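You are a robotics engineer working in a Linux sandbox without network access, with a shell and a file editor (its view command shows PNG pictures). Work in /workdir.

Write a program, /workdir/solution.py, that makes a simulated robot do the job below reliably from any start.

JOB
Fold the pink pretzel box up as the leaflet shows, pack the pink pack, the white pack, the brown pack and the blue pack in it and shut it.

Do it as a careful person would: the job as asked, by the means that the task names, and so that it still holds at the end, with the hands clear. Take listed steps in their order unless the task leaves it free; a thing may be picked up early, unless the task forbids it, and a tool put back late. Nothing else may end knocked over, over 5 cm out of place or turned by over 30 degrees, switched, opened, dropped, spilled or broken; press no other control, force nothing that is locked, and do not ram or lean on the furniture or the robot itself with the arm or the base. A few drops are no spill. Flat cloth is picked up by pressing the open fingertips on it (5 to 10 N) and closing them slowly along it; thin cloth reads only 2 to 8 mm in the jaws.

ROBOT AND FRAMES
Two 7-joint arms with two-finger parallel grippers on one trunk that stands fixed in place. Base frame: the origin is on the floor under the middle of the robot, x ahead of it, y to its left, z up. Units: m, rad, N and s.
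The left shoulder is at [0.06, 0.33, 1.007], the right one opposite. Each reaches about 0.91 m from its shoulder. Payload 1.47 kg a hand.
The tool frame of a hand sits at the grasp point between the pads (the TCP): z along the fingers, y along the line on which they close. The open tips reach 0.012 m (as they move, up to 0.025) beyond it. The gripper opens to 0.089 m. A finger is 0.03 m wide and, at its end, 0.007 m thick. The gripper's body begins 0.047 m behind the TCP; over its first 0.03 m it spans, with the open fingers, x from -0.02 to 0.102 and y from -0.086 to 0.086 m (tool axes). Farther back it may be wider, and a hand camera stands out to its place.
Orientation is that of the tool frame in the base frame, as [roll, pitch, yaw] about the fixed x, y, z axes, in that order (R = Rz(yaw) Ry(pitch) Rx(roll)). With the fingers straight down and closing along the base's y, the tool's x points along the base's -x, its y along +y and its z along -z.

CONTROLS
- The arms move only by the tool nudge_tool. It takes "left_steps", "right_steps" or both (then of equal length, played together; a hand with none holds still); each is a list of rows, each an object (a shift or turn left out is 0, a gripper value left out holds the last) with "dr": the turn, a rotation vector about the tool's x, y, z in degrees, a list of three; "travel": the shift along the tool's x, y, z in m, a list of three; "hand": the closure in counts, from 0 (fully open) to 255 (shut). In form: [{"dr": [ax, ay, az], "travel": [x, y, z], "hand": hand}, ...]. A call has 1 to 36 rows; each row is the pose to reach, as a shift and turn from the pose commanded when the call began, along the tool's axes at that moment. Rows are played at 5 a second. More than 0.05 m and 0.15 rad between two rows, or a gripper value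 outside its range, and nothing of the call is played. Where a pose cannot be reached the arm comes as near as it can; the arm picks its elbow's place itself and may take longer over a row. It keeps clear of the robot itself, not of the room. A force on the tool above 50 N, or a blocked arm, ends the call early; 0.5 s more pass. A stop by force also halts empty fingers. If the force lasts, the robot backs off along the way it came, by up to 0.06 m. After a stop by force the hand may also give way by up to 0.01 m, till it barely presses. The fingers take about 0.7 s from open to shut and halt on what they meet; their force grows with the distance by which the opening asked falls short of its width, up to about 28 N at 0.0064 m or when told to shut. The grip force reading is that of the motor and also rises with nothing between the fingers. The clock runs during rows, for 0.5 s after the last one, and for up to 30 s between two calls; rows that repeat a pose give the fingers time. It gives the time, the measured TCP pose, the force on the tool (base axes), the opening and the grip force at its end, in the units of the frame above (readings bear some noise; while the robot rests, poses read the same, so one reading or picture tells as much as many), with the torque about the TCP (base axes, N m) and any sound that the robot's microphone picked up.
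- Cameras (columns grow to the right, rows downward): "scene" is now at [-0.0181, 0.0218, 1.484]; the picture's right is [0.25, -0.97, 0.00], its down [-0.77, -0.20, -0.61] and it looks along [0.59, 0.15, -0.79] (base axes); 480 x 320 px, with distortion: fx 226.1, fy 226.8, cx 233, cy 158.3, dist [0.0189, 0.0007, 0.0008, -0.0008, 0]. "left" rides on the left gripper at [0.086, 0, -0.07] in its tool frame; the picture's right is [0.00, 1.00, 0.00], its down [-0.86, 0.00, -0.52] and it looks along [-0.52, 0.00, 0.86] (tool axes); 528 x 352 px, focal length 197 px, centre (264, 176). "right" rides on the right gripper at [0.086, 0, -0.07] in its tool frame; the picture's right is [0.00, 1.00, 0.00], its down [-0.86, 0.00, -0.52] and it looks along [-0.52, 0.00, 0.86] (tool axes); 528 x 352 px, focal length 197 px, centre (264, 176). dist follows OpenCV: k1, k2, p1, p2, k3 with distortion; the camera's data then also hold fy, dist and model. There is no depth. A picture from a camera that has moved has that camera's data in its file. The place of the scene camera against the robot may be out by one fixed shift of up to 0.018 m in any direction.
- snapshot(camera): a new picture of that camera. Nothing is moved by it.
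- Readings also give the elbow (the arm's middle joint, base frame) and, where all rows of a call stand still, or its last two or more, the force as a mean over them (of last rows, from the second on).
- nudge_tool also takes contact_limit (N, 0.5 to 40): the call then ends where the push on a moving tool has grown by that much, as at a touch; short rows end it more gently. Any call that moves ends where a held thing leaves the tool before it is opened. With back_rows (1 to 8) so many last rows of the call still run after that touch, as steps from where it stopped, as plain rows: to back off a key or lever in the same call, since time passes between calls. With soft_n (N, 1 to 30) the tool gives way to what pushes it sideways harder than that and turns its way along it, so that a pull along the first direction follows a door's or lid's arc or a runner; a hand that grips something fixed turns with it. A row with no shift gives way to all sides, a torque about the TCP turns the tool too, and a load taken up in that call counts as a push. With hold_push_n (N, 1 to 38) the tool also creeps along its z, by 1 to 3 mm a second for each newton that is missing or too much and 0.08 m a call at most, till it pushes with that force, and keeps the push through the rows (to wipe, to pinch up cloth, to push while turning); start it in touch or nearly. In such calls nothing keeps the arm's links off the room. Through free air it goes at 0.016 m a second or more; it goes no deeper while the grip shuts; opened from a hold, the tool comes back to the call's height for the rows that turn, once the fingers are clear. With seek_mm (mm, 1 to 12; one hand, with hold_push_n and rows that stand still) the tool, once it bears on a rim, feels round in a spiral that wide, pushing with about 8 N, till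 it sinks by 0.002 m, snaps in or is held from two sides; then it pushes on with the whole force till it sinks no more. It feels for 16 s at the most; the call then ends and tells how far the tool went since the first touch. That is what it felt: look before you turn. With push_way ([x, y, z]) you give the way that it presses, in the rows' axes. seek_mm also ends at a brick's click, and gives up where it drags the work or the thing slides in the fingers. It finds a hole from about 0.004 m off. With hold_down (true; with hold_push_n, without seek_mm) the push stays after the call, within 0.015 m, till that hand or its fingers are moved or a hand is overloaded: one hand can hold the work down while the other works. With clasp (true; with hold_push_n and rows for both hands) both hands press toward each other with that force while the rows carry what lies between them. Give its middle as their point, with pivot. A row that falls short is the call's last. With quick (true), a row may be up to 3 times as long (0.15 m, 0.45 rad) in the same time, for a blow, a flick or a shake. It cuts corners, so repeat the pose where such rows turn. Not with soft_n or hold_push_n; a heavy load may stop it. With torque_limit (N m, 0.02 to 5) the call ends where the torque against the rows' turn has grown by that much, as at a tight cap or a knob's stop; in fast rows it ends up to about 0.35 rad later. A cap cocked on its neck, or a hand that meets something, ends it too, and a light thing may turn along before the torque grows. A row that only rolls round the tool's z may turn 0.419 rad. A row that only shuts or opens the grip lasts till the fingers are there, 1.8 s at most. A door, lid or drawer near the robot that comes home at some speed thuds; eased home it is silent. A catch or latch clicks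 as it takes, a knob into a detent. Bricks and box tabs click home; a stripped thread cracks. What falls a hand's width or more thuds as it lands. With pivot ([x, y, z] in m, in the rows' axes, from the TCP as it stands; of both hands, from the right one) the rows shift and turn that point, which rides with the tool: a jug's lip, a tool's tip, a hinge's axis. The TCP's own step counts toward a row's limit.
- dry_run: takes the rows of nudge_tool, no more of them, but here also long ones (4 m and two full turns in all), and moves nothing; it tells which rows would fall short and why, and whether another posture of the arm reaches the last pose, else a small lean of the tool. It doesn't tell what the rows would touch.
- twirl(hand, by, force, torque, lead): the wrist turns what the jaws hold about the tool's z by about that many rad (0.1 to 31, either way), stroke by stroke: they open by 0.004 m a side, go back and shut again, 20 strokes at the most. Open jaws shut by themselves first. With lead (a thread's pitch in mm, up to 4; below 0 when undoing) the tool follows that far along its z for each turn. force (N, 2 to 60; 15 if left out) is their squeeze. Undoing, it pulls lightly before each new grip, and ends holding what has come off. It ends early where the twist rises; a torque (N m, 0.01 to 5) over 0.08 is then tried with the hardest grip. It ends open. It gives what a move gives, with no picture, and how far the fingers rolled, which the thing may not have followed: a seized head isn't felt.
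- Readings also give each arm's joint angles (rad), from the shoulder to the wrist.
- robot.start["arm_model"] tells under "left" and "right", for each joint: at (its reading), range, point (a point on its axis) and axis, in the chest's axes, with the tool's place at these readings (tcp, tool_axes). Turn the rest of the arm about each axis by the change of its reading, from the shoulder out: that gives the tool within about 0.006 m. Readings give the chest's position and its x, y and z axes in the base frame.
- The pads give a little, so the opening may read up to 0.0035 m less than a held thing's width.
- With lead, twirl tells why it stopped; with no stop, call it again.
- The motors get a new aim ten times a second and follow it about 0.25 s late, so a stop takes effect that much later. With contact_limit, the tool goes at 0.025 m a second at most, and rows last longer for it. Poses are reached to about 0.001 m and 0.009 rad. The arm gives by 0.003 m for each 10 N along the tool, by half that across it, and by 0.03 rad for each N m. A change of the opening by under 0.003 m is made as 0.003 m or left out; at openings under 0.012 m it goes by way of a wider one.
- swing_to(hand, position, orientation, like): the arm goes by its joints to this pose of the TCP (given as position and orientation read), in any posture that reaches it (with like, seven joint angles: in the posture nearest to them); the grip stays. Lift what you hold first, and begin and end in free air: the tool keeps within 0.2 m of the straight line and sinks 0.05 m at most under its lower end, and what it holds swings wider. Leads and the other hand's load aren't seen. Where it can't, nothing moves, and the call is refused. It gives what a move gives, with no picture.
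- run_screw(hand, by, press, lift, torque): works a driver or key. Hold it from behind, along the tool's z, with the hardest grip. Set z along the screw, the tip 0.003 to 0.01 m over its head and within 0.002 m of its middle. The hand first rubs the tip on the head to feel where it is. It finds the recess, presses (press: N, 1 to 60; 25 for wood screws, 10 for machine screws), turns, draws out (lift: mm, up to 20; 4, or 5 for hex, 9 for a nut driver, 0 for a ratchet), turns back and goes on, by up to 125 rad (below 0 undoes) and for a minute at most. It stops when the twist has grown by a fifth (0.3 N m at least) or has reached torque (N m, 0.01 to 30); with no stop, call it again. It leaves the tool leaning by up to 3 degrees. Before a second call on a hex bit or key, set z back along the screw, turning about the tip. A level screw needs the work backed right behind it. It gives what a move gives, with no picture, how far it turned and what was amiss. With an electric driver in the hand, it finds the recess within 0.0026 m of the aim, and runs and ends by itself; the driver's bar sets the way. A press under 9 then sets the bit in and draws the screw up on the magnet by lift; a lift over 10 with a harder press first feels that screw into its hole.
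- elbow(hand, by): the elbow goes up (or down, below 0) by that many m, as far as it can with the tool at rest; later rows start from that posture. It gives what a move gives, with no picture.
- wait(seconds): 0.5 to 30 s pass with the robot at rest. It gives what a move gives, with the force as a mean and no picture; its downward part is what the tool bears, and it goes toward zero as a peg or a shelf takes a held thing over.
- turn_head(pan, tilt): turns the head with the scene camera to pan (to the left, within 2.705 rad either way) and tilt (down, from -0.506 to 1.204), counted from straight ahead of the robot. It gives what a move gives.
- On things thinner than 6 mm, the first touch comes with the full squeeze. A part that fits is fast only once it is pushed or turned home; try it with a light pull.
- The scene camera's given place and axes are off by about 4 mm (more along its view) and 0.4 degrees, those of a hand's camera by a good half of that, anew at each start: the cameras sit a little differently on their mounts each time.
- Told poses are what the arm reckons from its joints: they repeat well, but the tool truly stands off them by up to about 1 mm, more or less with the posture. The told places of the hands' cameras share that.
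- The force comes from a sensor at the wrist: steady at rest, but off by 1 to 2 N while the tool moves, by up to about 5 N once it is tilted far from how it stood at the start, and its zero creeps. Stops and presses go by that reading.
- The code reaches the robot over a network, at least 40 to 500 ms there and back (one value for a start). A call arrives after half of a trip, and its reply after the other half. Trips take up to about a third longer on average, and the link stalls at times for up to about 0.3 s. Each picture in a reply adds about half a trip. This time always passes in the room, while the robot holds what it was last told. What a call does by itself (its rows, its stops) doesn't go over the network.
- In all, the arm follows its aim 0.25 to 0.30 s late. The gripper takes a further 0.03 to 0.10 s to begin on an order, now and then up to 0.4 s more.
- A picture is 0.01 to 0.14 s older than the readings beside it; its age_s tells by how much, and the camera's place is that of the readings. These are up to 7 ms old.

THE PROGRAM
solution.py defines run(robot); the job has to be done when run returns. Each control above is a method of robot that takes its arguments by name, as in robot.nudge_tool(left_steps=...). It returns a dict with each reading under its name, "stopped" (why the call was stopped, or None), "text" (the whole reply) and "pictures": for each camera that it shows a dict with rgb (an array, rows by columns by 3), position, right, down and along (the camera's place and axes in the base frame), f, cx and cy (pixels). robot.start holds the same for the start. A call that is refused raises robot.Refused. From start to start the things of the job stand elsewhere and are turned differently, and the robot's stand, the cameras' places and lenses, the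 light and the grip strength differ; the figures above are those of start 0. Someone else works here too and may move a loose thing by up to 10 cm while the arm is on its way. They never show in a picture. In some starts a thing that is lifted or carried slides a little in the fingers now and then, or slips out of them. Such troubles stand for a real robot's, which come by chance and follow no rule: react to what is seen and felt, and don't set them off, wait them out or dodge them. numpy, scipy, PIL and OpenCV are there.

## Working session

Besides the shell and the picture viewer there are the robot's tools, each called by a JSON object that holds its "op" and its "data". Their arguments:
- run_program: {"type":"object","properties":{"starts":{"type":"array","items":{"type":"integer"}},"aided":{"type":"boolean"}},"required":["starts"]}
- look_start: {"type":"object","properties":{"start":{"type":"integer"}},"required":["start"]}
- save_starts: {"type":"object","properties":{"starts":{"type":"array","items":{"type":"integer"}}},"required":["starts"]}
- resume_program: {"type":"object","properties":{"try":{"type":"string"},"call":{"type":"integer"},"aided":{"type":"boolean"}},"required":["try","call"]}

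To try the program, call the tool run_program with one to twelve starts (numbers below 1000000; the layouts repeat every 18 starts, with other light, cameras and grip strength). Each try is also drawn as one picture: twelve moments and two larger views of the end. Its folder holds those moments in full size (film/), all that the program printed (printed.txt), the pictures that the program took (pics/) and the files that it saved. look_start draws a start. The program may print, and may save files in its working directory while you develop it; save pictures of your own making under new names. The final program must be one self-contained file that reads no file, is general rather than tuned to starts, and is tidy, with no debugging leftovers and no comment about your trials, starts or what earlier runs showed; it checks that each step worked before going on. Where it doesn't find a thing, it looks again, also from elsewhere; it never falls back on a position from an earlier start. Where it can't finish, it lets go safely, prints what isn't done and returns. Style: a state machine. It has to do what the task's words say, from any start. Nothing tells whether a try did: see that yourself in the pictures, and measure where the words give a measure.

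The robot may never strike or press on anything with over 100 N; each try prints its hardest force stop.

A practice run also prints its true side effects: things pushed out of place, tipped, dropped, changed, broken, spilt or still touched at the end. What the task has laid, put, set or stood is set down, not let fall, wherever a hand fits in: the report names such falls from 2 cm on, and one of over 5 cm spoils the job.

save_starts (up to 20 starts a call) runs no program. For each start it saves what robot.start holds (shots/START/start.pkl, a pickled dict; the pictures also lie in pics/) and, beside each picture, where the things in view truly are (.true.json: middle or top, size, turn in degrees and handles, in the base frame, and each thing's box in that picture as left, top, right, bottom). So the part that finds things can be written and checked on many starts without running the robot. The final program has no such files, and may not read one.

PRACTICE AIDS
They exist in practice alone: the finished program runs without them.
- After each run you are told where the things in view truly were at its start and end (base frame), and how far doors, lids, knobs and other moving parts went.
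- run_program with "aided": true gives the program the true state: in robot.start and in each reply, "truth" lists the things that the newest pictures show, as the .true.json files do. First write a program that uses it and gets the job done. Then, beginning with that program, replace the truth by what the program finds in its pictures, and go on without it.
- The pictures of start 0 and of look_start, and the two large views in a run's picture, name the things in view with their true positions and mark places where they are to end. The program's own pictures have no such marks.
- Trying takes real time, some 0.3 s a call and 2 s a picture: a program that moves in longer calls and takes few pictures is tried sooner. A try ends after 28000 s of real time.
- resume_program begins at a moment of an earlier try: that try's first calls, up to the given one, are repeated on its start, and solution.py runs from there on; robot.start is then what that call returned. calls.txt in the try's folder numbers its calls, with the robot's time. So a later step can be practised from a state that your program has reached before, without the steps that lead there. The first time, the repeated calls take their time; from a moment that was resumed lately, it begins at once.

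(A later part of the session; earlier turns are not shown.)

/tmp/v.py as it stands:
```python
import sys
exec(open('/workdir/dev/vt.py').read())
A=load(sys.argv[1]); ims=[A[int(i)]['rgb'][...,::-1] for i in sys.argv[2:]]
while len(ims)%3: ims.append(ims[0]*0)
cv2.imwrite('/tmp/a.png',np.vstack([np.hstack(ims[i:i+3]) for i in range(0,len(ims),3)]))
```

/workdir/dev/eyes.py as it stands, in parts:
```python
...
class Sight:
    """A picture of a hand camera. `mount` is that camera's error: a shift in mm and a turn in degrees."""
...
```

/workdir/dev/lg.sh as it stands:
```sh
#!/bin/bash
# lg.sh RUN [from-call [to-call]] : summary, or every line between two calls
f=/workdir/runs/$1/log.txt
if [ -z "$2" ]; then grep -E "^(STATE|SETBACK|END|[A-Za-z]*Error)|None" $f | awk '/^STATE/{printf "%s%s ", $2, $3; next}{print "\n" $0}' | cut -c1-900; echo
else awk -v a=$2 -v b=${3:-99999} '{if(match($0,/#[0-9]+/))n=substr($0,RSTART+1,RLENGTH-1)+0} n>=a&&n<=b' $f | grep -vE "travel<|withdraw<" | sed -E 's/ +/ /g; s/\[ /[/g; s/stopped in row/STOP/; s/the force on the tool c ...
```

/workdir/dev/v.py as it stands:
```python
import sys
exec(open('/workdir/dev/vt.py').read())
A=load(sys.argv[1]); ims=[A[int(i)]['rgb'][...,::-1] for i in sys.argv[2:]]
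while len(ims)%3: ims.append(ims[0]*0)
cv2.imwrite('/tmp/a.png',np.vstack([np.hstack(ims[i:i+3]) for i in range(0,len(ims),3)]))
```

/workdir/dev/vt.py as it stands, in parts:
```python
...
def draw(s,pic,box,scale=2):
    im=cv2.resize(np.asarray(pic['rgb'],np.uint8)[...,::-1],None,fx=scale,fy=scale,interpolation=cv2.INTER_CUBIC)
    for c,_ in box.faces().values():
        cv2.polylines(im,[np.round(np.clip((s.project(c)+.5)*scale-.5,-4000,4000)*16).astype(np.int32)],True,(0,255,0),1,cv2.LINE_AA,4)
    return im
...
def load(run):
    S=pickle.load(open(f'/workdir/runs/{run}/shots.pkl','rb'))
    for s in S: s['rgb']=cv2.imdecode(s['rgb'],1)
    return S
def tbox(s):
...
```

{"op": "run_program", "data": {"starts": [10,11,14,15,16,17], "aided": true}}

```text
start 10: the program ran to its end; ended at 894 s after 453 calls; force stops 0; side effects: none; picture: runs/089_start10/film.png
truly, at the start (base frame, m): pink pretzel box middle [0.629, 0.169, 0.741], turned -26.0 degrees; pink pack middle [0.518, -0.025, 0.752], turned 7.0 degrees; pink pretzel box inside top [0.629, 0.17, 0.742], turned -26.0 degrees; white pack middle [0.562, -0.132, 0.75], turned -93.0 degrees; brown pack middle [0.778, -0.045, 0.75], turned -6.0 degrees; blue pack middle [0.679, -0.076, 0.75], turned -123.0 degrees; pink pretzel box left side middle [0.529, 0.217, 0.741], turned to 0.0 degrees (shut 90.0, open 0.0); pink pretzel box left back ear middle [0.579, 0.319, 0.741], turned to 0.0 degrees (shut 90.0, open 0.0); pink pretzel box back wall middle [0.679, 0.271, 0.741], turned to -0.0 degrees (shut 90.0, open 0.0); pink pretzel box left front ear middle [0.479, 0.115, 0.741], turned to -0.0 degrees (shut 90.0, open 0.0); pink pretzel box front wall middle [0.578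, 0.066, 0.741], turned to -0.0 degrees (shut 90.0, open 0.0); pink pretzel box right side middle [0.728, 0.12, 0.741], turned to -0.0 degrees (shut 90.0, open 0.0); pink pretzel box right back ear middle [0.777, 0.222, 0.741], turned to 0.0 degrees (shut 90.0, open 0.0); pink pretzel box left lid wing middle [0.637, 0.419, 0.741], turned to 0.0 degrees (shut 90.0, open 0.0); pink pretzel box lid middle [0.727, 0.371, 0.741], turned to 0.0 degrees (shut 90.0, open 0.0); pink pretzel box wall top middle [0.566, 0.04, 0.741], turned to -0.0 degrees (shut 90.0, open 0.0)
truly, at the end (base frame, m): pink pretzel box middle [0.578, 0.017, 0.741], turned 18.0 degrees; pink pretzel box wall top middle [0.605, -0.064, 0.795], turned to 85.7 degrees (shut 90.0, open 0.0); pink pretzel box front wall middle [0.605, -0.066, 0.768], turned to 89.5 degrees (shut 90.0, open 0.0); pink pretzel box lid flap middle [0.603, -0.058, 0.774], turned to 88.4 degrees (shut 90.0, open 0.0); pink pretzel box inner wall middle [0.604, -0.061, 0.769], turned to 93.5 degrees (shut 90.0, open 0.0); pink pretzel box right front ear middle [0.656, -0.047, 0.768], turned to 89.6 degrees (shut 90.0, open 0.0); white tray middle [0.66, -0.29, 0.75], turned -90.0 degrees; pink pretzel box lid middle [0.576, 0.022, 0.796], turned to 91.4 degrees (shut 90.0, open 0.0); pink pretzel box right lid wing middle [0.653, 0.043, 0.774], turned to 91.9 degrees (shut 90.0, open 0.0); pink pretzel box right side middle [0.657, 0.043, 0.768], turned to 89.8 degrees (shut 90.0, open 0.0); pink pretzel box left lid wing middle [0.502, -0.007, 0.774], turned to 90.4 degrees (shut 90.0, open 0.0); pink pretzel box left side middle [0.499, -0.009, 0.768], turned to 89.4 degrees (shut 90.0, open 0.0); pink pretzel box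 back wall middle [0.55, 0.1, 0.768], turned to 87.9 degrees (shut 90.0, open 0.0)
truly, parts that move: pink pretzel box left side turns from 90 (shut) to 0 (open) degrees: 0 at the start, 0 to 144.2 on the way, 89.4 at the end; pink pretzel box left back ear turns from 90 (shut) to 0 (open) degrees: 0 at the start, -10.7 to 172 on the way, 92.2 at the end; pink pretzel box back wall turns from 90 (shut) to 0 (open) degrees: -0 at the start, -2.2 to 90.5 on the way, 87.9 at the end; pink pretzel box left front ear turns from 90 (shut) to 0 (open) degrees: -0 at the start, -10.7 to 165.4 on the way, 89.6 at the end; pink pretzel box front wall turns from 90 (shut) to 0 (open) degrees: -0 at the start, -0 to 96.7 on the way, 89.5 at the end; pink pretzel box right side turns from 90 (shut) to 0 (open) degrees: -0 at the start, -0 to 143.8 on the way, 89.8 at the end; pink pretzel box right back ear turns from 90 (shut) to 0 (open) degrees: 0 at the start, -10 to 172 on the way, 92.4 at the end; pink pretzel box left lid wing turns from 90 (shut) to 0 (open) degrees: 0 at the start, -0.6 to 172 on the way, 90.4 at the end
Done.

start 11: the program ran to its end; ended at 892 s after 558 calls; force stops 0; side effects: none; picture: runs/089_start11/film.png
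truly, at the start (base frame, m): pink pretzel box middle [0.621, 0.111, 0.741], turned 22.0 degrees; pink pack middle [0.538, -0.141, 0.75], turned 20.0 degrees; pink pretzel box inside top [0.621, 0.112, 0.742], turned 22.0 degrees; white pack middle [0.549, -0.273, 0.75], turned -114.0 degrees; brown pack middle [0.664, -0.19, 0.75], turned -96.0 degrees; blue pack middle [0.861, -0.199, 0.75], turned -75.0 degrees; pink pretzel box left side middle [0.518, 0.07, 0.741], turned to -0.0 degrees (shut 90.0, open 0.0); pink pretzel box left back ear middle [0.477, 0.176, 0.741], turned to 0.0 degrees (shut 90.0, open 0.0); pink pretzel box left front ear middle [0.561, -0.036, 0.741], turned to -0.0 degrees (shut 90.0, open 0.0); pink pretzel box left lid wing middle [0.443, 0.286, 0.741], turned to 0.0 degrees (shut 90.0, open 0.0); pink pretzel box back wall middle [0.579, 0.217, 0.741], turned to -0.0 degrees (shut 90.0, open 0.0); pink pretzel box front wall middle [0.663, 0.004, 0.741], turned to -0.0 degrees (shut 90.0, open 0.0); pink pretzel box lid middle [0.538, 0.32, 0.741], turned to 0.0 degrees (shut 90.0, open 0.0); pink pretzel box wall top middle [0.674, -0.023, 0.741], turned to -0.0 degrees (shut 90.0, open 0.0)
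truly, at the end (base frame, m): pink pretzel box wall top middle [0.608, -0.056, 0.795], turned to 85.7 degrees (shut 90.0, open 0.0); pink pretzel box front wall middle [0.609, -0.058, 0.768], turned to 89.5 degrees (shut 90.0, open 0.0); pink pretzel box inner wall middle [0.607, -0.053, 0.769], turned to 93.5 degrees (shut 90.0, open 0.0); pink pretzel box right front ear middle [0.66, -0.038, 0.768], turned to 89.6 degrees (shut 90.0, open 0.0); pink pretzel box lid middle [0.58, 0.028, 0.792], turned to 91.8 degrees (shut 90.0, open 0.0); pink pretzel box right lid wing middle [0.657, 0.051, 0.77], turned to 90.3 degrees (shut 90.0, open 0.0); pink pretzel box right side middle [0.661, 0.052, 0.768], turned to 89.4 degrees (shut 90.0, open 0.0); pink pretzel box left side middle [0.502, -0.001, 0.768], turned to 89.4 degrees (shut 90.0, open 0.0); pink pretzel box back wall middle [0.554, 0.108, 0.768], turned to 90.3 degrees (shut 90.0, open 0.0); white tray middle [0.66, -0.44, 0.75], turned -90.0 degrees; box leaflet middle [0.929, 0.092, 0.873], turned -88.0 degrees; fountain auger middle [0.78, 0.52, 0.815], turned -90.0 degrees; small fountain tier middle [0.675, 0.57, 0.753], turned -90.0 degrees; green party fork middle [0.78, 0.571, 0.799], turned -90.0 degrees
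truly, parts that move: pink pretzel box left side turns from 90 (shut) to 0 (open) degrees: -0 at the start, -0 to 144.4 on the way, 89.4 at the end; pink pretzel box left back ear turns from 90 (shut) to 0 (open) degrees: 0 at the start, -11.5 to 172 on the way, 92 at the end; pink pretzel box left front ear turns from 90 (shut) to 0 (open) degrees: -0 at the start, -11.6 to 165.9 on the way, 89.6 at the end; pink pretzel box left lid wing turns from 90 (shut) to 0 (open) degrees: 0 at the start, 0 to 172 on the way, 88.9 at the end; pink pretzel box back wall turns from 90 (shut) to 0 (open) degrees: -0 at the start, -2.2 to 90.5 on the way, 90.3 at the end; pink pretzel box front wall turns from 90 (shut) to 0 (open) degrees: -0 at the start, -0 to 96.1 on the way, 89.5 at the end; pink pretzel box lid turns from 90 (shut) to 0 (open) degrees: 0 at the start, -0.1 to 91.8 on the way, 91.8 at the end; pink pretzel box wall top turns from 90 (shut) to 0 (open) degrees: -0 at the start, -0.1 to 88.3 on the way, 85.7 at the end
clear: the right hand lost what it held
fill: the right hand lost what it held
Done.

start 14: the program ran to its end; ended at 797 s after 468 calls; force stops 0; side effects: none; picture: runs/089_start14/film.png
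truly, at the start (base frame, m): pink pretzel box middle [0.551, 0.18, 0.741], turned -2.0 degrees; pink pack middle [0.446, -0.063, 0.75], turned 158.0 degrees; pink pretzel box inside top [0.551, 0.181, 0.742], turned -2.0 degrees; white pack middle [0.49, -0.17, 0.75], turned 63.0 degrees; brown pack middle [0.607, -0.093, 0.75], turned -38.0 degrees; blue pack middle [0.719, -0.133, 0.75], turned -157.0 degrees; pink pretzel box left side middle [0.441, 0.184, 0.741], turned to -0.0 degrees (shut 90.0, open 0.0); pink pretzel box left back ear middle [0.446, 0.298, 0.741], turned to 0.0 degrees (shut 90.0, open 0.0); pink pretzel box left front ear middle [0.436, 0.07, 0.741], turned to -0.0 degrees (shut 90.0, open 0.0); pink pretzel box back wall middle [0.556, 0.294, 0.741], turned to -0.0 degrees (shut 90.0, open 0.0); pink pretzel box front wall middle [0.547, 0.066, 0.741], turned to -0.0 degrees (shut 90.0, open 0.0); pink pretzel box inner wall middle [0.544, 0.008, 0.741], turned to -0.0 degrees (shut 90.0, open 0.0); pink pretzel box wall top middle [0.545, 0.036, 0.741], turned to -0.0 degrees (shut 90.0, open 0.0); pink pretzel box left lid wing middle [0.459, 0.412, 0.741], turned to 0.0 degrees (shut 90.0, open 0.0); white tray middle [0.61, -0.34, 0.75], turned -90.0 degrees; pink pretzel box right side middle [0.662, 0.175, 0.741], turned to -0.0 degrees (shut 90.0, open 0.0)
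truly, at the end (base frame, m): pink pretzel box middle [0.531, 0.022, 0.741], turned 18.0 degrees; pink pretzel box wall top middle [0.557, -0.059, 0.795], turned to 85.5 degrees (shut 90.0, open 0.0); pink pretzel box lid flap middle [0.555, -0.053, 0.775], turned to 88.5 degrees (shut 90.0, open 0.0); pink pretzel box front wall middle [0.558, -0.061, 0.768], turned to 89.5 degrees (shut 90.0, open 0.0); pink pretzel box inner wall middle [0.556, -0.056, 0.769], turned to 93.7 degrees (shut 90.0, open 0.0); pink pretzel box right front ear middle [0.608, -0.042, 0.768], turned to 89.6 degrees (shut 90.0, open 0.0); pink pretzel box lid middle [0.529, 0.027, 0.796], turned to 91.2 degrees (shut 90.0, open 0.0); pink pretzel box right lid wing middle [0.606, 0.048, 0.775], turned to 90.8 degrees (shut 90.0, open 0.0); pink pretzel box right side middle [0.61, 0.048, 0.768], turned to 90.3 degrees (shut 90.0, open 0.0); pink pretzel box left lid wing middle [0.454, -0.001, 0.775], turned to 89.5 degrees (shut 90.0, open 0.0); white tray middle [0.61, -0.34, 0.75], turned -90.0 degrees; pink pretzel box left side middle [0.451, -0.004, 0.768], turned to 89.4 degrees (shut 90.0, open 0.0); pink pretzel box back wall middle [0.504, 0.106, 0.768], turned to 87.7 degrees (shut 90.0, open 0.0)
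truly, parts that move: pink pretzel box left side turns from 90 (shut) to 0 (open) degrees: -0 at the start, -0.1 to 143.9 on the way, 89.4 at the end; pink pretzel box left back ear turns from 90 (shut) to 0 (open) degrees: 0 at the start, -10.5 to 172 on the way, 90.9 at the end; pink pretzel box left front ear turns from 90 (shut) to 0 (open) degrees: -0 at the start, -10.5 to 163.9 on the way, 89.6 at the end; pink pretzel box back wall turns from 90 (shut) to 0 (open) degrees: -0 at the start, -1.8 to 90.5 on the way, 87.7 at the end; pink pretzel box front wall turns from 90 (shut) to 0 (open) degrees: -0 at the start, -0 to 96.2 on the way, 89.5 at the end; pink pretzel box inner wall turns from 90 (shut) to 0 (open) degrees: -0 at the start, -0 to 108 on the way, 93.7 at the end; pink pretzel box wall top turns from 90 (shut) to 0 (open) degrees: -0 at the start, -0.1 to 88.3 on the way, 85.5 at the end; pink pretzel box left lid wing turns from 90 (shut) to 0 (open) degrees: 0 at the start, 0 to 172 on the way, 89.5 at the end
Done.

start 15: the program ran to its end; ended at 873 s after 513 calls; force stops 1, the hardest at 56 N; side effects: none; picture: runs/089_start15/film.png
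truly, at the start (base frame, m): pink pretzel box middle [0.648, 0.245, 0.741], turned 26.0 degrees; pink pack middle [0.54, 0.002, 0.75], turned 141.0 degrees; pink pretzel box inside top [0.648, 0.246, 0.742], turned 26.0 degrees; white pack middle [0.547, -0.119, 0.75], turned -14.0 degrees; brown pack middle [0.683, -0.026, 0.75], turned 79.0 degrees; blue pack middle [0.714, -0.12, 0.75], turned 91.0 degrees; pink pretzel box left back ear middle [0.5, 0.3, 0.741], turned to 0.0 degrees (shut 90.0, open 0.0); pink pretzel box left side middle [0.549, 0.197, 0.741], turned to -0.0 degrees (shut 90.0, open 0.0); pink pretzel box left lid wing middle [0.458, 0.407, 0.741], turned to 0.0 degrees (shut 90.0, open 0.0); pink pretzel box left front ear middle [0.598, 0.095, 0.741], turned to -0.0 degrees (shut 90.0, open 0.0); pink pretzel box back wall middle [0.599, 0.348, 0.741], turned to -0.0 degrees (shut 90.0, open 0.0); white tray middle [0.66, -0.29, 0.75], turned -90.0 degrees; pink pretzel box lid middle [0.551, 0.448, 0.741], turned to 0.0 degrees (shut 90.0, open 0.0); pink pretzel box front wall middle [0.698, 0.142, 0.741], turned to -0.0 degrees (shut 90.0, open 0.0); pink pretzel box wall top middle [0.711, 0.116, 0.741], turned to -0.0 degrees (shut 90.0, open 0.0)
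truly, at the end (base frame, m): pink pretzel box wall top middle [0.608, -0.061, 0.795], turned to 85.7 degrees (shut 90.0, open 0.0); pink pretzel box front wall middle [0.609, -0.063, 0.768], turned to 89.5 degrees (shut 90.0, open 0.0); pink pretzel box inner wall middle [0.607, -0.058, 0.769], turned to 93.6 degrees (shut 90.0, open 0.0); white tray middle [0.66, -0.29, 0.75], turned -90.0 degrees; pink pretzel box lid middle [0.581, 0.024, 0.792], turned to 92.4 degrees (shut 90.0, open 0.0); pink pretzel box right lid wing middle [0.658, 0.046, 0.77], turned to 90.5 degrees (shut 90.0, open 0.0); pink pretzel box right side middle [0.661, 0.046, 0.768], turned to 90.3 degrees (shut 90.0, open 0.0); pink pretzel box left side middle [0.502, -0.006, 0.768], turned to 89.4 degrees (shut 90.0, open 0.0); pink pretzel box back wall middle [0.555, 0.103, 0.768], turned to 89.6 degrees (shut 90.0, open 0.0)
truly, parts that move: pink pretzel box left back ear turns from 90 (shut) to 0 (open) degrees: 0 at the start, -6.8 to 172 on the way, 90.1 at the end; pink pretzel box left side turns from 90 (shut) to 0 (open) degrees: -0 at the start, -0 to 141.8 on the way, 89.4 at the end; pink pretzel box left lid wing turns from 90 (shut) to 0 (open) degrees: 0 at the start, -0.2 to 170.7 on the way, 88.3 at the end; pink pretzel box left front ear turns from 90 (shut) to 0 (open) degrees: -0 at the start, -6.8 to 164.8 on the way, 89.6 at the end; pink pretzel box back wall turns from 90 (shut) to 0 (open) degrees: -0 at the start, -3.1 to 90.5 on the way, 89.6 at the end; pink pretzel box lid turns from 90 (shut) to 0 (open) degrees: 0 at the start, -0.1 to 92.4 on the way, 92.4 at the end; pink pretzel box front wall turns from 90 (shut) to 0 (open) degrees: -0 at the start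, -0 to 95.7 on the way, 89.5 at the end; pink pretzel box wall top turns from 90 (shut) to 0 (open) degrees: -0 at the start, -0.3 to 88.3 on the way, 85.7 at the end
align: the right arm was stopped: stopped in row 5 (right hand): the force on the tool passed its limit at 56 N (the readings are from after the stop); the commanded pose is now the measured one
fill: the right hand lost what it held
Done.

start 16: the program ran to its end; ended at 801 s after 487 calls; force stops 0; side effects: none; picture: runs/089_start16/film.png
truly, at the start (base frame, m): pink pretzel box middle [0.611, 0.21, 0.741], turned 21.0 degrees; pink pack middle [0.526, -0.001, 0.75], turned -94.0 degrees; pink pretzel box inside top [0.61, 0.211, 0.742], turned 21.0 degrees; white pack middle [0.544, -0.12, 0.75], turned 100.0 degrees; brown pack middle [0.709, -0.01, 0.75], turned 83.0 degrees; blue pack middle [0.692, -0.115, 0.75], turned -27.0 degrees; pink pretzel box left side middle [0.507, 0.171, 0.741], turned to -0.0 degrees (shut 90.0, open 0.0); pink pretzel box left back ear middle [0.467, 0.277, 0.741], turned to 0.0 degrees (shut 90.0, open 0.0); white tray middle [0.66, -0.29, 0.75], turned -90.0 degrees; pink pretzel box left front ear middle [0.548, 0.064, 0.741], turned to -0.0 degrees (shut 90.0, open 0.0); pink pretzel box back wall middle [0.57, 0.317, 0.741], turned to -0.0 degrees (shut 90.0, open 0.0); pink pretzel box left lid wing middle [0.435, 0.388, 0.741], turned to 0.0 degrees (shut 90.0, open 0.0); pink pretzel box front wall middle [0.651, 0.103, 0.741], turned to -0.0 degrees (shut 90.0, open 0.0); pink pretzel box lid middle [0.531, 0.42, 0.741], turned to 0.0 degrees (shut 90.0, open 0.0); pink pretzel box wall top middle [0.662, 0.076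, 0.741], turned to -0.0 degrees (shut 90.0, open 0.0); pink pretzel box inner wall middle [0.672, 0.049, 0.741], turned to -0.0 degrees (shut 90.0, open 0.0)
truly, at the end (base frame, m): pink pretzel box middle [0.581, 0.016, 0.741], turned 18.0 degrees; pink pretzel box wall top middle [0.607, -0.065, 0.795], turned to 85.4 degrees (shut 90.0, open 0.0); pink pretzel box front wall middle [0.608, -0.067, 0.768], turned to 89.5 degrees (shut 90.0, open 0.0); pink pretzel box inner wall middle [0.606, -0.062, 0.769], turned to 93.8 degrees (shut 90.0, open 0.0); pink pretzel box right front ear middle [0.659, -0.048, 0.768], turned to 89.6 degrees (shut 90.0, open 0.0); white tray middle [0.66, -0.29, 0.75], turned -90.0 degrees; pink pretzel box lid middle [0.58, 0.019, 0.792], turned to 91.8 degrees (shut 90.0, open 0.0); pink pretzel box right lid wing middle [0.657, 0.041, 0.77], turned to 91.4 degrees (shut 90.0, open 0.0); pink pretzel box right side middle [0.661, 0.042, 0.768], turned to 89.4 degrees (shut 90.0, open 0.0); pink pretzel box left side middle [0.501, -0.009, 0.768], turned to 89.4 degrees (shut 90.0, open 0.0); pink pretzel box back wall middle [0.555, 0.099, 0.768], turned to 90.3 degrees (shut 90.0, open 0.0)
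truly, parts that move: pink pretzel box left side turns from 90 (shut) to 0 (open) degrees: -0 at the start, -0 to 145.4 on the way, 89.4 at the end; pink pretzel box left back ear turns from 90 (shut) to 0 (open) degrees: 0 at the start, -13.6 to 172 on the way, 90.3 at the end; pink pretzel box left front ear turns from 90 (shut) to 0 (open) degrees: -0 at the start, -13.6 to 164.3 on the way, 89.6 at the end; pink pretzel box back wall turns from 90 (shut) to 0 (open) degrees: -0 at the start, -1.9 to 90.5 on the way, 90.3 at the end; pink pretzel box left lid wing turns from 90 (shut) to 0 (open) degrees: 0 at the start, -0.3 to 172 on the way, 89.7 at the end; pink pretzel box front wall turns from 90 (shut) to 0 (open) degrees: -0 at the start, -0 to 96.9 on the way, 89.5 at the end; pink pretzel box lid turns from 90 (shut) to 0 (open) degrees: 0 at the start, 0 to 91.8 on the way, 91.8 at the end; pink pretzel box wall top turns from 90 (shut) to 0 (open) degrees: -0 at the start, -0.1 to 88.3 on the way, 85.4 at the end
Done.

start 17: the program ran to its end; ended at 742 s after 443 calls; force stops 0; side effects: none; picture: runs/089_start17/film.png
truly, at the start (base frame, m): pink pretzel box middle [0.508, 0.119, 0.741], turned -36.0 degrees; pink pack middle [0.435, -0.062, 0.752], turned -69.0 degrees; pink pretzel box inside top [0.509, 0.12, 0.742], turned -36.0 degrees; white pack middle [0.459, -0.189, 0.75], turned -89.0 degrees; brown pack middle [0.732, -0.089, 0.75], turned 168.0 degrees; blue pack middle [0.629, -0.099, 0.75], turned -115.0 degrees; pink pretzel box left side middle [0.419, 0.184, 0.741], turned to -0.0 degrees (shut 90.0, open 0.0); pink pretzel box left back ear middle [0.487, 0.276, 0.741], turned to 0.0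 degrees (shut 90.0, open 0.0); pink pretzel box back wall middle [0.576, 0.211, 0.741], turned to -0.0 degrees (shut 90.0, open 0.0); white tray middle [0.56, -0.34, 0.75], turned -90.0 degrees; pink pretzel box left front ear middle [0.352, 0.092, 0.741], turned to -0.0 degrees (shut 90.0, open 0.0); pink pretzel box front wall middle [0.44, 0.027, 0.741], turned to -0.0 degrees (shut 90.0, open 0.0); pink pretzel box right side middle [0.597, 0.053, 0.741], turned to 0.0 degrees (shut 90.0, open 0.0); pink pretzel box right back ear middle [0.664, 0.145, 0.741], turned to 0.0 degrees (shut 90.0, open 0.0); pink pretzel box wall top middle [0.423, 0.003, 0.741], turned to -0.0 degrees (shut 90.0, open 0.0); pink pretzel box left lid wing middle [0.562, 0.363, 0.741], turned to 0.0 degrees (shut 90.0, open 0.0)
truly, at the end (base frame, m): pink pretzel box middle [0.481, 0.005, 0.741], turned 18.0 degrees; pink pretzel box wall top middle [0.507, -0.076, 0.795], turned to 85.8 degrees (shut 90.0, open 0.0); pink pretzel box front wall middle [0.508, -0.078, 0.768], turned to 89.5 degrees (shut 90.0, open 0.0); pink pretzel box lid flap middle [0.506, -0.07, 0.773], turned to 88.2 degrees (shut 90.0, open 0.0); pink pretzel box inner wall middle [0.507, -0.074, 0.769], turned to 93.5 degrees (shut 90.0, open 0.0); pink pretzel box right front ear middle [0.559, -0.059, 0.768], turned to 89.6 degrees (shut 90.0, open 0.0); pink pretzel box lid middle [0.479, 0.01, 0.795], turned to 91.7 degrees (shut 90.0, open 0.0); white tray middle [0.559, -0.338, 0.75], turned -91.0 degrees; pink pretzel box right lid wing middle [0.556, 0.031, 0.774], turned to 90.6 degrees (shut 90.0, open 0.0); pink pretzel box right side middle [0.561, 0.031, 0.768], turned to 89.5 degrees (shut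 90.0, open 0.0); pink pretzel box left lid wing middle [0.404, -0.019, 0.774], turned to 89.9 degrees (shut 90.0, open 0.0); pink pretzel box left side middle [0.402, -0.021, 0.768], turned to 89.9 degrees (shut 90.0, open 0.0); pink pretzel box back wall middle [0.454, 0.088, 0.768], turned to 88.1 degrees (shut 90.0, open 0.0)
truly, parts that move: pink pretzel box left side turns from 90 (shut) to 0 (open) degrees: -0 at the start, -0 to 144.2 on the way, 89.9 at the end; pink pretzel box left back ear turns from 90 (shut) to 0 (open) degrees: 0 at the start, -11 to 172 on the way, 90.3 at the end; pink pretzel box back wall turns from 90 (shut) to 0 (open) degrees: -0 at the start, -1.8 to 90.5 on the way, 88.1 at the end; pink pretzel box left front ear turns from 90 (shut) to 0 (open) degrees: -0 at the start, -11.1 to 165.1 on the way, 89.6 at the end; pink pretzel box front wall turns from 90 (shut) to 0 (open) degrees: -0 at the start, -0 to 96 on the way, 89.5 at the end; pink pretzel box right side turns from 90 (shut) to 0 (open) degrees: 0 at the start, 0 to 141.7 on the way, 89.5 at the end; pink pretzel box right back ear turns from 90 (shut) to 0 (open) degrees: 0 at the start, -6.5 to 172 on the way, 93.8 at the end; pink pretzel box wall top turns from 90 (shut) to 0 (open) degrees: -0 at the start, -0.1 to 88.3 on the way, 85.8 at the end
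Done.
```

```bash
cd /workdir && for s in 10 11 14 15 16 17; do echo "== $s"; dev/lg.sh 089_start$s | cut -c1-700; done; n=$(grep -n "passed its limit\|stopped in row 5" runs/089_start15/log.txt | head -3); echo "$n" | cut -c1-200
```

```text
== 10
survey#0 clear#13 clear#25 clear#38 clear#51 clear#64 clear#77 align#77 fold_sides#95 fold_ears#124 raise_front#167 lock_front#175 align#227 raise_back#239 fold_wings#283 fill#333 fill#356 fill#379 fill#402 shut#419 
END 893.3 []

== 11
survey#0 clear#18 
SETBACK clear the right hand lost what it held
survey#34 clear#44 clear#56 clear#69 clear#82 align#82 fold_sides#160 fold_ears#189 raise_front#232 lock_front#240 align#292 raise_back#304 fold_wings#348 fill#398 
SETBACK fill the right hand lost what it held
survey#416 clear#424 clear#436 align#436 fill#438 fill#462 fill#485 fill#508 shut#525 
END 891.7 []

== 14
survey#0 clear#13 clear#25 clear#38 clear#51 clear#64 clear#77 align#77 fold_sides#110 fold_ears#139 raise_front#182 lock_front#190 align#243 raise_back#255 fold_wings#299 fill#349 fill#372 fill#395 fill#418 shut#435 
END 796.4 []

== 15
survey#0 clear#13 clear#25 clear#38 clear#51 clear#64 align#64 
SETBACK align the right arm was stopped: stopped in row 5 (right hand): the force on the tool passed its limit at 56 N (the readings are from after the stop); the commanded pose is now the measured one
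survey#83 clear#89 align#89 fold_sides#106 fold_ears#135 raise_front#187 lock_front#195 align#248 raise_back#260 fold_wings#304 
  FIT [49] None 0.00 err  [582 21 17.8] 

  FIT [50] None 0.00 err  [582 21 17.8] 
fill#364 fill#387 fill#410 
SETBACK fill the right hand lost what it held
survey#426 clear#438 align#438 fill#440 fill#463 shut#480 
END 872.4 []

== 16
survey#0 
  FIT [0, 1] None 0.00 err  [611 210 21.0] 

  FIT [2, 3] None 0.00 err  [611 210 21.0] 
clear#21 clear#33 clear#46 clear#59 clear#72 clear#85 align#85 fold_sides#118 fold_ears#159 raise_front#202 lock_front#210 align#262 raise_back#274 fold_wings#318 fill#368 fill#391 fill#414 fill#437 shut#454 
END 801.1 []

== 17
survey#0 clear#13 clear#25 clear#38 clear#51 align#51 fold_sides#84 fold_ears#114 raise_front#157 lock_front#165 align#217 raise_back#229 fold_wings#273 fill#323 fill#346 fill#369 fill#392 shut#409 
END 741.6 []

84:   #79 t133 r move<withdraw [-276.4 -178.1    9. ] F[-3.4  0.2  8.2] w0.0  stopped in row 5 (right hand): the force on the tool passed its limit at 56 N (the reading 
85:SETBACK align the right arm was stopped: stopped in row 5 (right hand): the force on the tool passed its limit at 56 N (the readings are from after the stop); the commanded pose is now the measured
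```

```bash
cd /workdir && sed -n 66,96p runs/089_start15/log.txt | sed -E 's/ +/ /g' | cut -c1-190; grep -E "^#(7[5-9]) " runs/089_start15/texts.txt | cut -c1-600; echo; dev/lg.sh 089_start15 320 356 | grep -E "READ|FIT|fold_panel<|STOP" 
```

```text
 #63 t103 r move<set_pack_down [-470.1 -733.6 11.5] F[-0.5 0.4 -0.2] w52.0 
 #64 t104 r move<set_pack_down [-469.8 -733.3 65.1] F[-0.5 0.4 -0.3] w57.5 
STATE clear #64 t104
STATE align #64 t104
 #65 t106 l stand_by<align [ 9.6 290.3 164.4] F[-0.2 -0.1 -0.1] w0.0 
 FIT [13] [648 245 25.5] 0.94 err [-1.1 0. ] -0.5 
 #67 t108 l drag<align [ 0.7 200.9 109.9] F[-0.1 -0.2 -0.1] w0.0 
 #68 t110 l move<travel [ -0.2 199.9 22.7] F[ 0. -0.2 0.1] w0.0 
 #69 t111 l move<lower [ 0. 199.7 5.6] F[ 0. 0. -0.1] w0.0 
 #70 t112 r move<travel [-469.7 -733.8 109.3] F[-0.6 0.1 -0.5] w57.5 
 #71 t114 r drag<align [ -0.4 -169.1 109.4] F[-1. 0.3 0.1] w57.5 
 #72 t116 r move<travel [ -1.5 -169.6 25.1] F[-1. -0.1 0.2] w0.0 
 #73 t118 r move<lower [ 1.1 -169.9 9.3] F[0.1 0.2 2.4] w0.0 
 #74 t120 l move<press [ 0. 200.1 0.3] F[-4. 1. 8.2] w0.0 
 #75 t122 r move<press [ 1. -169.9 9. ] F[-3. -0.8 8.1] w0.0 
 #76 t129 l drag<align [-27.9 69.8 0.2] F[-0.9 4.3 9.8] w0.0 
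 #77 t131 l move<withdraw [-28.3 70.4 26.6] F[-0.1 -0. -0.1] w0.0 
 #78 t132 l move<withdraw [-28.3 69.4 109.4] F[ 0. 0. -0.3] w0.0 
 #79 t133 r move<withdraw [-276.4 -178.1 9. ] F[-3.4 0.2 8.2] w0.0 stopped in row 5 (right hand): the force on the tool passed its limit at 56 N (the reading 
SETBACK align the right arm was stopped: stopped in row 5 (right hand): the force on the tool passed its limit at 56 N (the readings are from after the stop); the commanded pose is now the m
 #80 t136 r move<withdraw [-276.5 -178.9 31.9] F[ 0.2 0.2 -0.2] w0.0 
 #81 t137 r move<withdraw [-277.2 -177.5 149.6] F[0.4 0.1 0.1] w0.0 
 #82 t139 l move<withdraw [-27.2 68.7 133.5] F[-0.2 0.2 0. ] w0.0 
 #83 t140 l move<withdraw [-27.3 69.2 149.1] F[-0.2 -0.1 0.2] w0.0 
STATE survey #83 t140
 #84 t141 l move<travel [-27.8 69. 239.1] F[-0.1 0.2 -0.2] w0.0 
 #85 t143 l survey<g [-113.7 104.9 285.6] F[-0.4 0.2 0.2] w0.0 
 #86 t144 r move<travel [-277.4 -178.5 240.2] F[0.1 0.2 0. ] w0.0 
 #87 t147 r survey<g [-337.8 -364.5 284.6] F[ 0.2 0. -0.1] w0.0 
 READ [14, 15] far side 4.0 
 READ [14, 15] near side 0.0 0.0
#75 nudge_tool 
#76 nudge_tool 
#77 nudge_tool 
#78 nudge_tool 
#79 nudge_tool stops so far: 1, the hardest at 56 N | stopped in row 5 (right hand): the force on the tool passed its limit at 56 N (the readings are from after the stop); the commanded pose is now the measured one

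 #321 t553 l fold_panel<fold [88.4 248. 110. ] F[1.7 -0.3 0.2] w49.6 
 READ [48] far wing 4.0 4.5
 FIT [48] [580 22 18.0] 0.70 err [-1.1 0.8] 0.2 fl=33(33) fbe=90(92) fw=13(4) nbe=96(89) 
 #331 t574 l fold_panel<fold [89. 247.6 110.4] F[0.1 -0.3 -0.3] w88.7 
 READ [49] far wing 100.0 90.5
 FIT [49] None 0.00 err [582 21 17.8] 
 #341 t596 l fold_panel<fold [-88.2 247.8 110.4] F[-0.3 -0.1 -0.2] w88.7 
 READ [50] near wing 88.0 88.3
 FIT [50] None 0.00 err [582 21 17.8] 
 #349 t614 l fold_panel<fold [15.8 315.6 110.3] F[0. 0. 0.1] w88.7 
```

```bash
cd /workdir && cat > /tmp/t2.py <<'EOF'
exec(open('/workdir/dev/vt.py').read())
A=load('089_start16'); B=load('089_start15')
ims=[]
for s in [A[0],A[1],A[2],A[3],B[49],B[50]]:
    S=Sight(s,s['mount']); b=tbox(s)
    im=draw(S,s,b,1) if b else s['rgb'][...,::-1]
    ims.append(im)
cv2.imwrite('/tmp/a.png',np.vstack([np.hstack(ims[i:i+3]) for i in range(0,len(ims),3)]))
EOF
python3 /tmp/t2.py; grep -E "FIT|table" runs/089_start16/log.txt | head -8 | cut -c1-260
```

```text
  FIT [0, 1] None 0.00 err  [611 210 21.0] 
  FIT [2, 3] None 0.00 err  [611 210 21.0] 
  FIT [4, 5] [614 208 20.5] 0.68 err [ 2.4 -2.8] -0.4  
  FIT [4, 5, 6, 7, 8] [611 210 20.8] 0.97 err [ 0.4 -0.1] -0.3  
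  table 447.0 608.0 {'white': '[544 -120 10.0]', 'brown': '[710 -10 170.0]', 'pink': '[527 0 0.0]', 'blue': '[692 -112 60.0]'} [-1.8  1.6  2.7 -0.2 -0.1 -0. ] [-1.4 -1.3  1.5  0.2 -0.1  0.2]
  FIT [19] [612 211 20.9] 0.93 err [0.9 0.7] -0.1  
  FIT [20] [546 124 -11.3] 0.93 err [1.  0.3] -0.2  
  FIT [21] [539 130 -14.8] 0.93 err [-0.1  0.7] 0.0  
```

View /tmp/a.png

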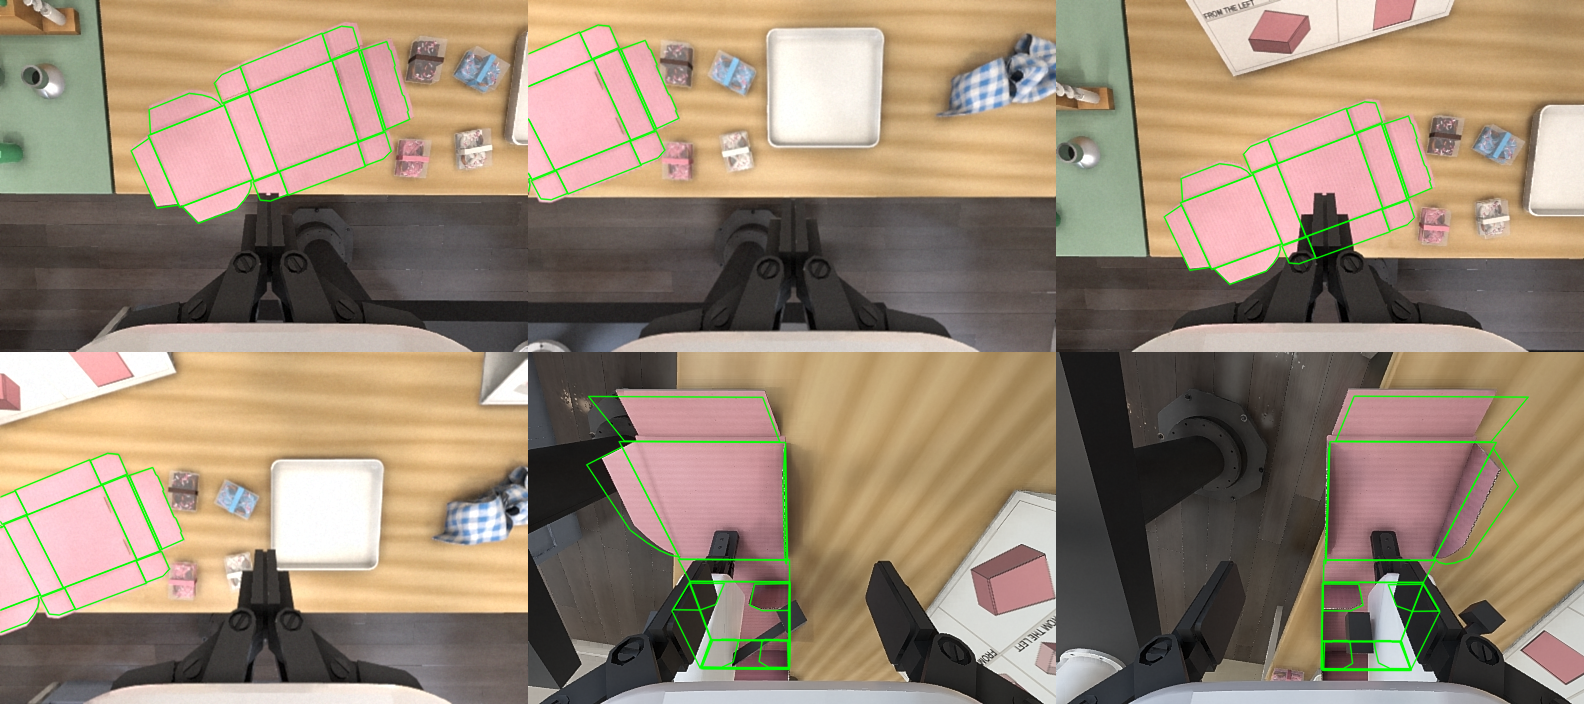

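```bash
cd /workdir && dev/lg.sh 089_start15 316 358 | cut -c1-150; python3 - <<'EOF'
exec(open('/workdir/dev/vt.py').read())
B=load('089_start15')
for i in (48,49,50):
    print({t['name'].replace('pink pretzel box ',''):t.get('now') for t in B[i]['truth'] if 'now' in t}, {k:round(v) for k,v in B[i]['box'][3].items()})
EOF
sed -n 74,81p runs/089_start15/calls.txt | cut -c1-250
```

```text
 #316 t545 r move<settle_on [-2. 184. 2.8] F[4.7 2.5 9.1] w0.0 
 #317 t548 r move<press [-2.4 183.7 2.2] F[-5.3 -2.8 25.1] w0.0 
 #318 t548 r move<settle_on [-2.5 183.7 2.4] F[3.3 2.6 21.3] w0.0 
 #319 t550 r move<press [-2.5 183.6 2.3] F[1.1 1.7 25.2] w0.0 
 FIT [47] [580 21 17.8] 0.92 err [-1.3 0.1] -0.0 bw=2(8) li=-2(0) fl=32(33) fbe=90(92) nbe=96(89) 
 #321 t553 l fold_panel<fold [88.4 248. 110. ] F[1.7 -0.3 0.2] w49.6 
 #322 t555 l move<travel [88.1 248.5 10.6] F[1.6 -0.1 0.2] w88.7 
 #323 t556 l move<fold_panel [85.6 247.7 5.2] F[-0.1 -0.1 0. ] w88.7 
 #324 t558 l move<press [86.9 248.2 0.9] F[-0.2 0.4 2.9] w89.1 
 #325 t561 l move<press [81.3 247.9 1.1] F[5.5 -1.2 1.9] w88.7 
 #326 t563 l move<press [84.3 248.1 -1.2] F[3.2 2.2 14.3] w90.1 
 #327 t569 l move<fold_panel [2.6 248.3 5.4] F[-0.3 -0.1 -0.1] w88.7 fw=4 
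 #328 t571 l move<fold_panel [50.2 248.3 71.4] F[-0.1 -0.2 -0.2] w88.7 
 #329 t573 l move<fold [88.3 248.3 150.5] F[-0.3 -0.1 -0.2] w88.7 
 READ [48] far wing 4.0 4.5
 FIT [48] [580 22 18.0] 0.70 err [-1.1 0.8] 0.2 fl=33(33) fbe=90(92) fw=13(4) nbe=96(89) 
 #331 t574 l fold_panel<fold [89. 247.6 110.4] F[0.1 -0.3 -0.3] w88.7 
 #332 t575 l move<travel [88.5 248.2 21.6] F[0. 0. 0.2] w88.7 
 #333 t577 l move<fold_panel [85.5 248.6 5. ] F[-0.2 -0.2 -0.3] w88.7 
 #334 t579 l move<press [86.7 248.2 0.9] F[0.2 0. 3.5] w89.1 
 #335 t581 l move<press [82.2 248. 1.1] F[5.5 -0.9 1.3] w88.7 
 #336 t584 l move<press [85.3 248. -1.3] F[2.9 2.3 14.1] w90.1 
 #337 t590 l move<fold_panel [3.3 247.9 7.3] F[1.2 0.7 4.8] w89.1 fw=172 
 #338 t592 l move<fold_panel [49.5 248. 71.3] F[-0.4 -0.1 -0.5] w88.7 fw=91 
 #339 t593 l move<fold [88.5 248.6 150.6] F[-0.2 -0. -0.3] w88.7 
 READ [49] far wing 100.0 90.5
 FIT [49] None 0.00 err [582 21 17.8] 
 #341 t596 l fold_panel<fold [-88.2 247.8 110.4] F[-0.3 -0.1 -0.2] w88.7 
 #342 t597 l move<travel [-88.7 247.7 22.3] F[-0.3 -0.1 -0.5] w88.7 
 #343 t599 l move<lower [-84.3 248.1 0.6] F[-0.2 0.1 0.3] w88.7 
 #344 t602 l move<press [-81.3 247.6 0. ] F[-6.9 -1.3 2.3] w89.1 
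 #345 t608 l move<fold_panel [-4.3 247.7 9.6] F[0.2 -0.5 2.6] w89.1 nw=171 
 #346 t610 l move<fold_panel [-52.9 247.8 75.5] F[0.3 0.1 0.3] w88.7 nw=88 
 #347 t611 l move<fold [-87.9 248. 150.1] F[0.1 -0.1 0. ] w88.7 
 READ [50] near wing 88.0 88.3
 FIT [50] None 0.00 err [582 21 17.8] 
 #349 t614 l fold_panel<fold [15.8 315.6 110.3] F[0. 0. 0.1] w88.7 
 #350 t616 l move<travel [15.4 315.3 20.9] F[-0.4 0.1 0.3] w88.7 
 #351 t617 l move<fold_panel [15.5 312.1 5.5] F[0.4 -0.1 -0.2] w88.7 
 #352 t619 l move<press [16.2 312.4 1.8] F[-0.6 0.2 3.5] w89.1 
 #353 t622 l move<press [16.3 301.8 2. ] F[0.1 2.5 4. ] w88.7 
 #354 t624 l move<press [16.9 304.2 -0.4] F[-4.1 6.3 14.6] w89.8 
 #355 t630 l move<fold_panel [15.9 260.5 29.6] F[1.2 0.4 1.4] w40.1 fl=148 
 #356 t632 l move<fold_panel [15.1 279.2 64.1] F[0.5 -0.1 -0.2] w88.7 fl=76 
 #357 t633 l move<fold [16. 316.6 149.4] F[0.3 -0.2 -0.4] w88.7 
 READ [51] flap 76.0 76.1
 FIT [51] [582 20 17.9] 0.89 err [-0.2 -0.7] 0.0 fl=76(76) fbe=90(92) fw=102(90) nbe=96(89) nw=87(88) 
{'lid': 0.0, 'back wall': 7.5, 'left back ear': 89.4, 'right back ear': 91.8, 'left lid wing': 0.3, 'right lid wing': 4.5, 'lid flap': 33.0, 'left side': 89.3, 'right side': 90.4, 'inner wall': 93.5} {'floor': 0, 'front wall': 90, 'wall top': 87, 'inner wall': 93, 'back wall': 0, 'lid': 0, 'flap': 32, 'far side': 90, 'far back ear': 90, 'far front ear': 90, 'far wing': 0, 'near side': 90, 'near back ear': 96, 'near front ear': 90, 'near wing': 0}
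{'lid': 0.0, 'back wall': 7.5, 'right lid wing': 90.5, 'left back ear': 89.4, 'right back ear': 91.8, 'left lid wing': 0.3, 'lid flap': 33.0, 'left side': 89.2, 'right side': 90.3, 'inner wall': 93.5} {'floor': 0, 'front wall': 90, 'wall top': 87, 'inner wall': 93, 'back wall': 0, 'lid': 0, 'flap': 33, 'far side': 90, 'far back ear': 90, 'far front ear': 90, 'far wing': 13, 'near side': 90, 'near back ear': 96, 'near front ear': 90, 'near wing': 0}
{'lid': 0.0, 'back wall': 7.5, 'left lid wing': 88.3, 'right lid wing': 90.5, 'left back ear': 89.4, 'right back ear': 91.8, 'lid flap': 33.0, 'left side': 89.2, 'right side': 90.3, 'inner wall': 93.5} {'floor': 0, 'front wall': 90, 'wall top': 87, 'inner wall': 93, 'back wall': 0, 'lid': 0, 'flap': 33, 'far side': 90, 'far back ear': 90, 'far front ear': 90, 'far wing': 100, 'near side': 90, 'near back ear': 96, 'near front ear': 90, 'near wing': 0}
74 120.0 s nudge_tool
75 122.2 s nudge_tool
76 128.8 s nudge_tool
77 130.7 s nudge_tool
78 131.9 s nudge_tool
79 133.3 s nudge_tool
80 135.9 s nudge_tool
81 137.3 s nudge_tool
```

```bash
cd /workdir && python3 - <<'EOF'
exec(open('/workdir/dev/vt.py').read())
B=load('089_start17'); last=None
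for i,s in enumerate(B):
    for t in s['truth']:
        if t['name']=='white tray':
            c=(t['centre'][:2],t['yaw'])
            if c!=last: print(i,s['call'],c); last=c
EOF
dev/lg.sh 089_start17 51 84 | grep -E "FIT|drag" | cut -c1-150; grep table runs/089_start17/log.txt
```

```text
0 5 ([0.56, -0.34], -90.0)
58 372 ([0.559, -0.338], -91.0)
 FIT [11] [508 119 -36.5] 0.94 err [-0.4 -0.1] -0.5 
 #54 t90 l drag<align [-0.2 199.6 109.9] F[0.2 0. -0.1] w0.0 
 #58 t97 r drag<align [-0.6 -170.6 109.7] F[0.1 0.1 0.2] w58.1 
 #63 t108 l drag<align [-144.5 130.4 1.7] F[3.5 2.1 8.3] w0.0 
 FIT [12] [448 121 -20.7] 0.93 err [-0.4 -0.4] -0.2 
 #70 t117 l drag<align [-0.3 199.6 109.3] F[0.2 -0.5 0. ] w0.0 
 #73 t120 r drag<align [0.1 -170.1 109.7] F[-0.3 0.3 0. ] w0.0 
 #78 t129 l drag<align [-29.6 187.3 1.8] F[3.3 1.4 7.6] w0.0 
 FIT [13] [438 116 -16.7] 0.91 err [-0.5 0.2] 0.1 
 FIT [14] [438 116 -16.7] 0.91 err [-0.6 0.1] 0.1 
  table 347.0 557.0 {'blue': '[627 -100 160.0]', 'pink': '[432 -62 20.0]', 'brown': '[730 -90 80.0]', 'white': '[457 -190 0.0]'} [ 0.2  0.2 -5.9 -0.   0.1  0.1] [-0.5 -0.1 -0.7 -0.1 -0.1  0. ]
```

```bash
cd /workdir && dev/lg.sh 089_start17 346 380 | cut -c1-140; python3 dev/v.py 089_start17 53 54 55 56 57 58
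```

```text
STATE fill #346 t592
 #347 t594 r move<travel [45.7 -53.4 110.3] F[0.1 -0. 0.5] w64.4 
 #348 t597 r pick_up<fill [-99.4 -171.2 109.9] F[-0.1 0.3 0.2] w64.4 
 PACK white 53 guess [457 -190 0.0] seen [457 -190 2.0] err [2. 0.9] z 0 tilt 0
 #350 t599 r move<look_at_pack [-99.2 -172.9 64.9] F[0.1 0.2 0.1] w64.4 
 PACK white 54 guess [457 -190 2.0] seen [458 -190 0.0] err [1. 1.] z 0 tilt 0
 #352 t600 r move<take_pack [-79.2 -177.5 62.1] F[-0.5 0.3 0. ] w64.4 
 #353 t603 r move<take_pack [-79.4 -177.8 12. ] F[0.1 -0.4 0.7] w64.4 STOP 9 (right hand): 
 #354 t605 r move<take_pack [-80.1 -177.9 14.5] F[0.4 -0.2 -0.1] w52.2 
 #355 t606 r move<carry_pack [-79.7 -178.2 39.5] F[0.3 0.1 -0.4] w52.2 
 #356 t607 r move<glide [-33.6 -154.7 39.6] F[0.5 -0.1 0. ] w52.2 
 #357 t608 r move<carry_pack [-34.6 -154.8 78.6] F[0.4 -0.2 -0.4] w52.2 
 #358 t609 r move<glide [-33.5 -21.5 78.1] F[0.4 -0.3 -0.3] w52.2 
 FIT [55] [481 5 18.0] 0.90 err [0.4 0.1] 0.3 fl=79(78) fbe=90(94) fw=91 nbe=95(90) nw=89 
 #360 t613 r move<set_pack_down [-33.9 -21.3 13.8] F[0.1 0.4 0.3] w52.2 
 #361 t614 r move<set_pack_down [-33.8 -21.1 66.9] F[-0.1 -0.2 -0.1] w58.1 
 #362 t616 r move<look_at_pack [-53.8 -20.8 79. ] F[0.1 0.7 0.4] w61.9 
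 PACK white 56 guess [454 -27 17.6] seen [453 -28 17.6] err [1.3 0.4] z 2 tilt 0
 #364 t618 r move<push_pack [-34.3 24.7 33.6] F[0.2 0.3 0.4] w0.0 
 #365 t620 r move<lower [-33.7 24.8 8.8] F[-0.1 0.4 0.4] w0.0 
 #366 t622 r move<push_pack [-33.7 1.9 9.2] F[-0.2 0.2 0.1] w0.0 
 #367 t623 r move<push_pack [-34. 2. 65.5] F[0. 0.4 0.3] w0.0 
 #368 t624 r move<look_at_pack [-52.6 -44.5 75.9] F[-0.3 0.2 0. ] w64.0 
 PACK white 57 guess [461 -49 17.6] seen [460 -49 17.6] err [1.6 1.3] z 2 tilt 0
STATE fill #369 t624
 #370 t626 r move<travel [-55. -44. 110.5] F[-0.3 0.2 0.3] w64.0 
 #371 t628 r pick_up<fill [-42.1 -524.9 109.8] F[-0.2 0.1 0.1] w64.0 
 PACK brown 58 guess [595 -530 -100.0] seen [595 -529 -100.0] err [1. 0.2] z 0 tilt 0
 #373 t631 r move<look_at_pack [-41.9 -524.6 65.3] F[-0.5 0.1 0.2] w64.0 
 PACK brown 59 guess [595 -529 -100.0] seen [595 -529 -100.0] err [1. 0.2] z 0 tilt 0
 #375 t633 r move<take_pack [-51.3 -542.2 62.7] F[-0.2 0.5 0.4] w64.0 
 #376 t635 r move<take_pack [-51.5 -542. 9.6] F[0.1 -0.1 -0.1] w64.0 
 #377 t636 r move<take_pack [-51.3 -542.1 13. ] F[0.1 -0.4 0. ] w52.2 
 #378 t638 r move<carry_pack [-51.4 -542.4 38.3] F[0. -0.2 -0.5] w52.2 
 #379 t644 r move<glide [-21.4 -154.8 38.8] F[0. -0.3 -0.4] w52.2 
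 #380 t645 r move<carry_pack [-22.4 -155.1 76.3] F[0.4 -0.2 -0.6] w52.2 
```

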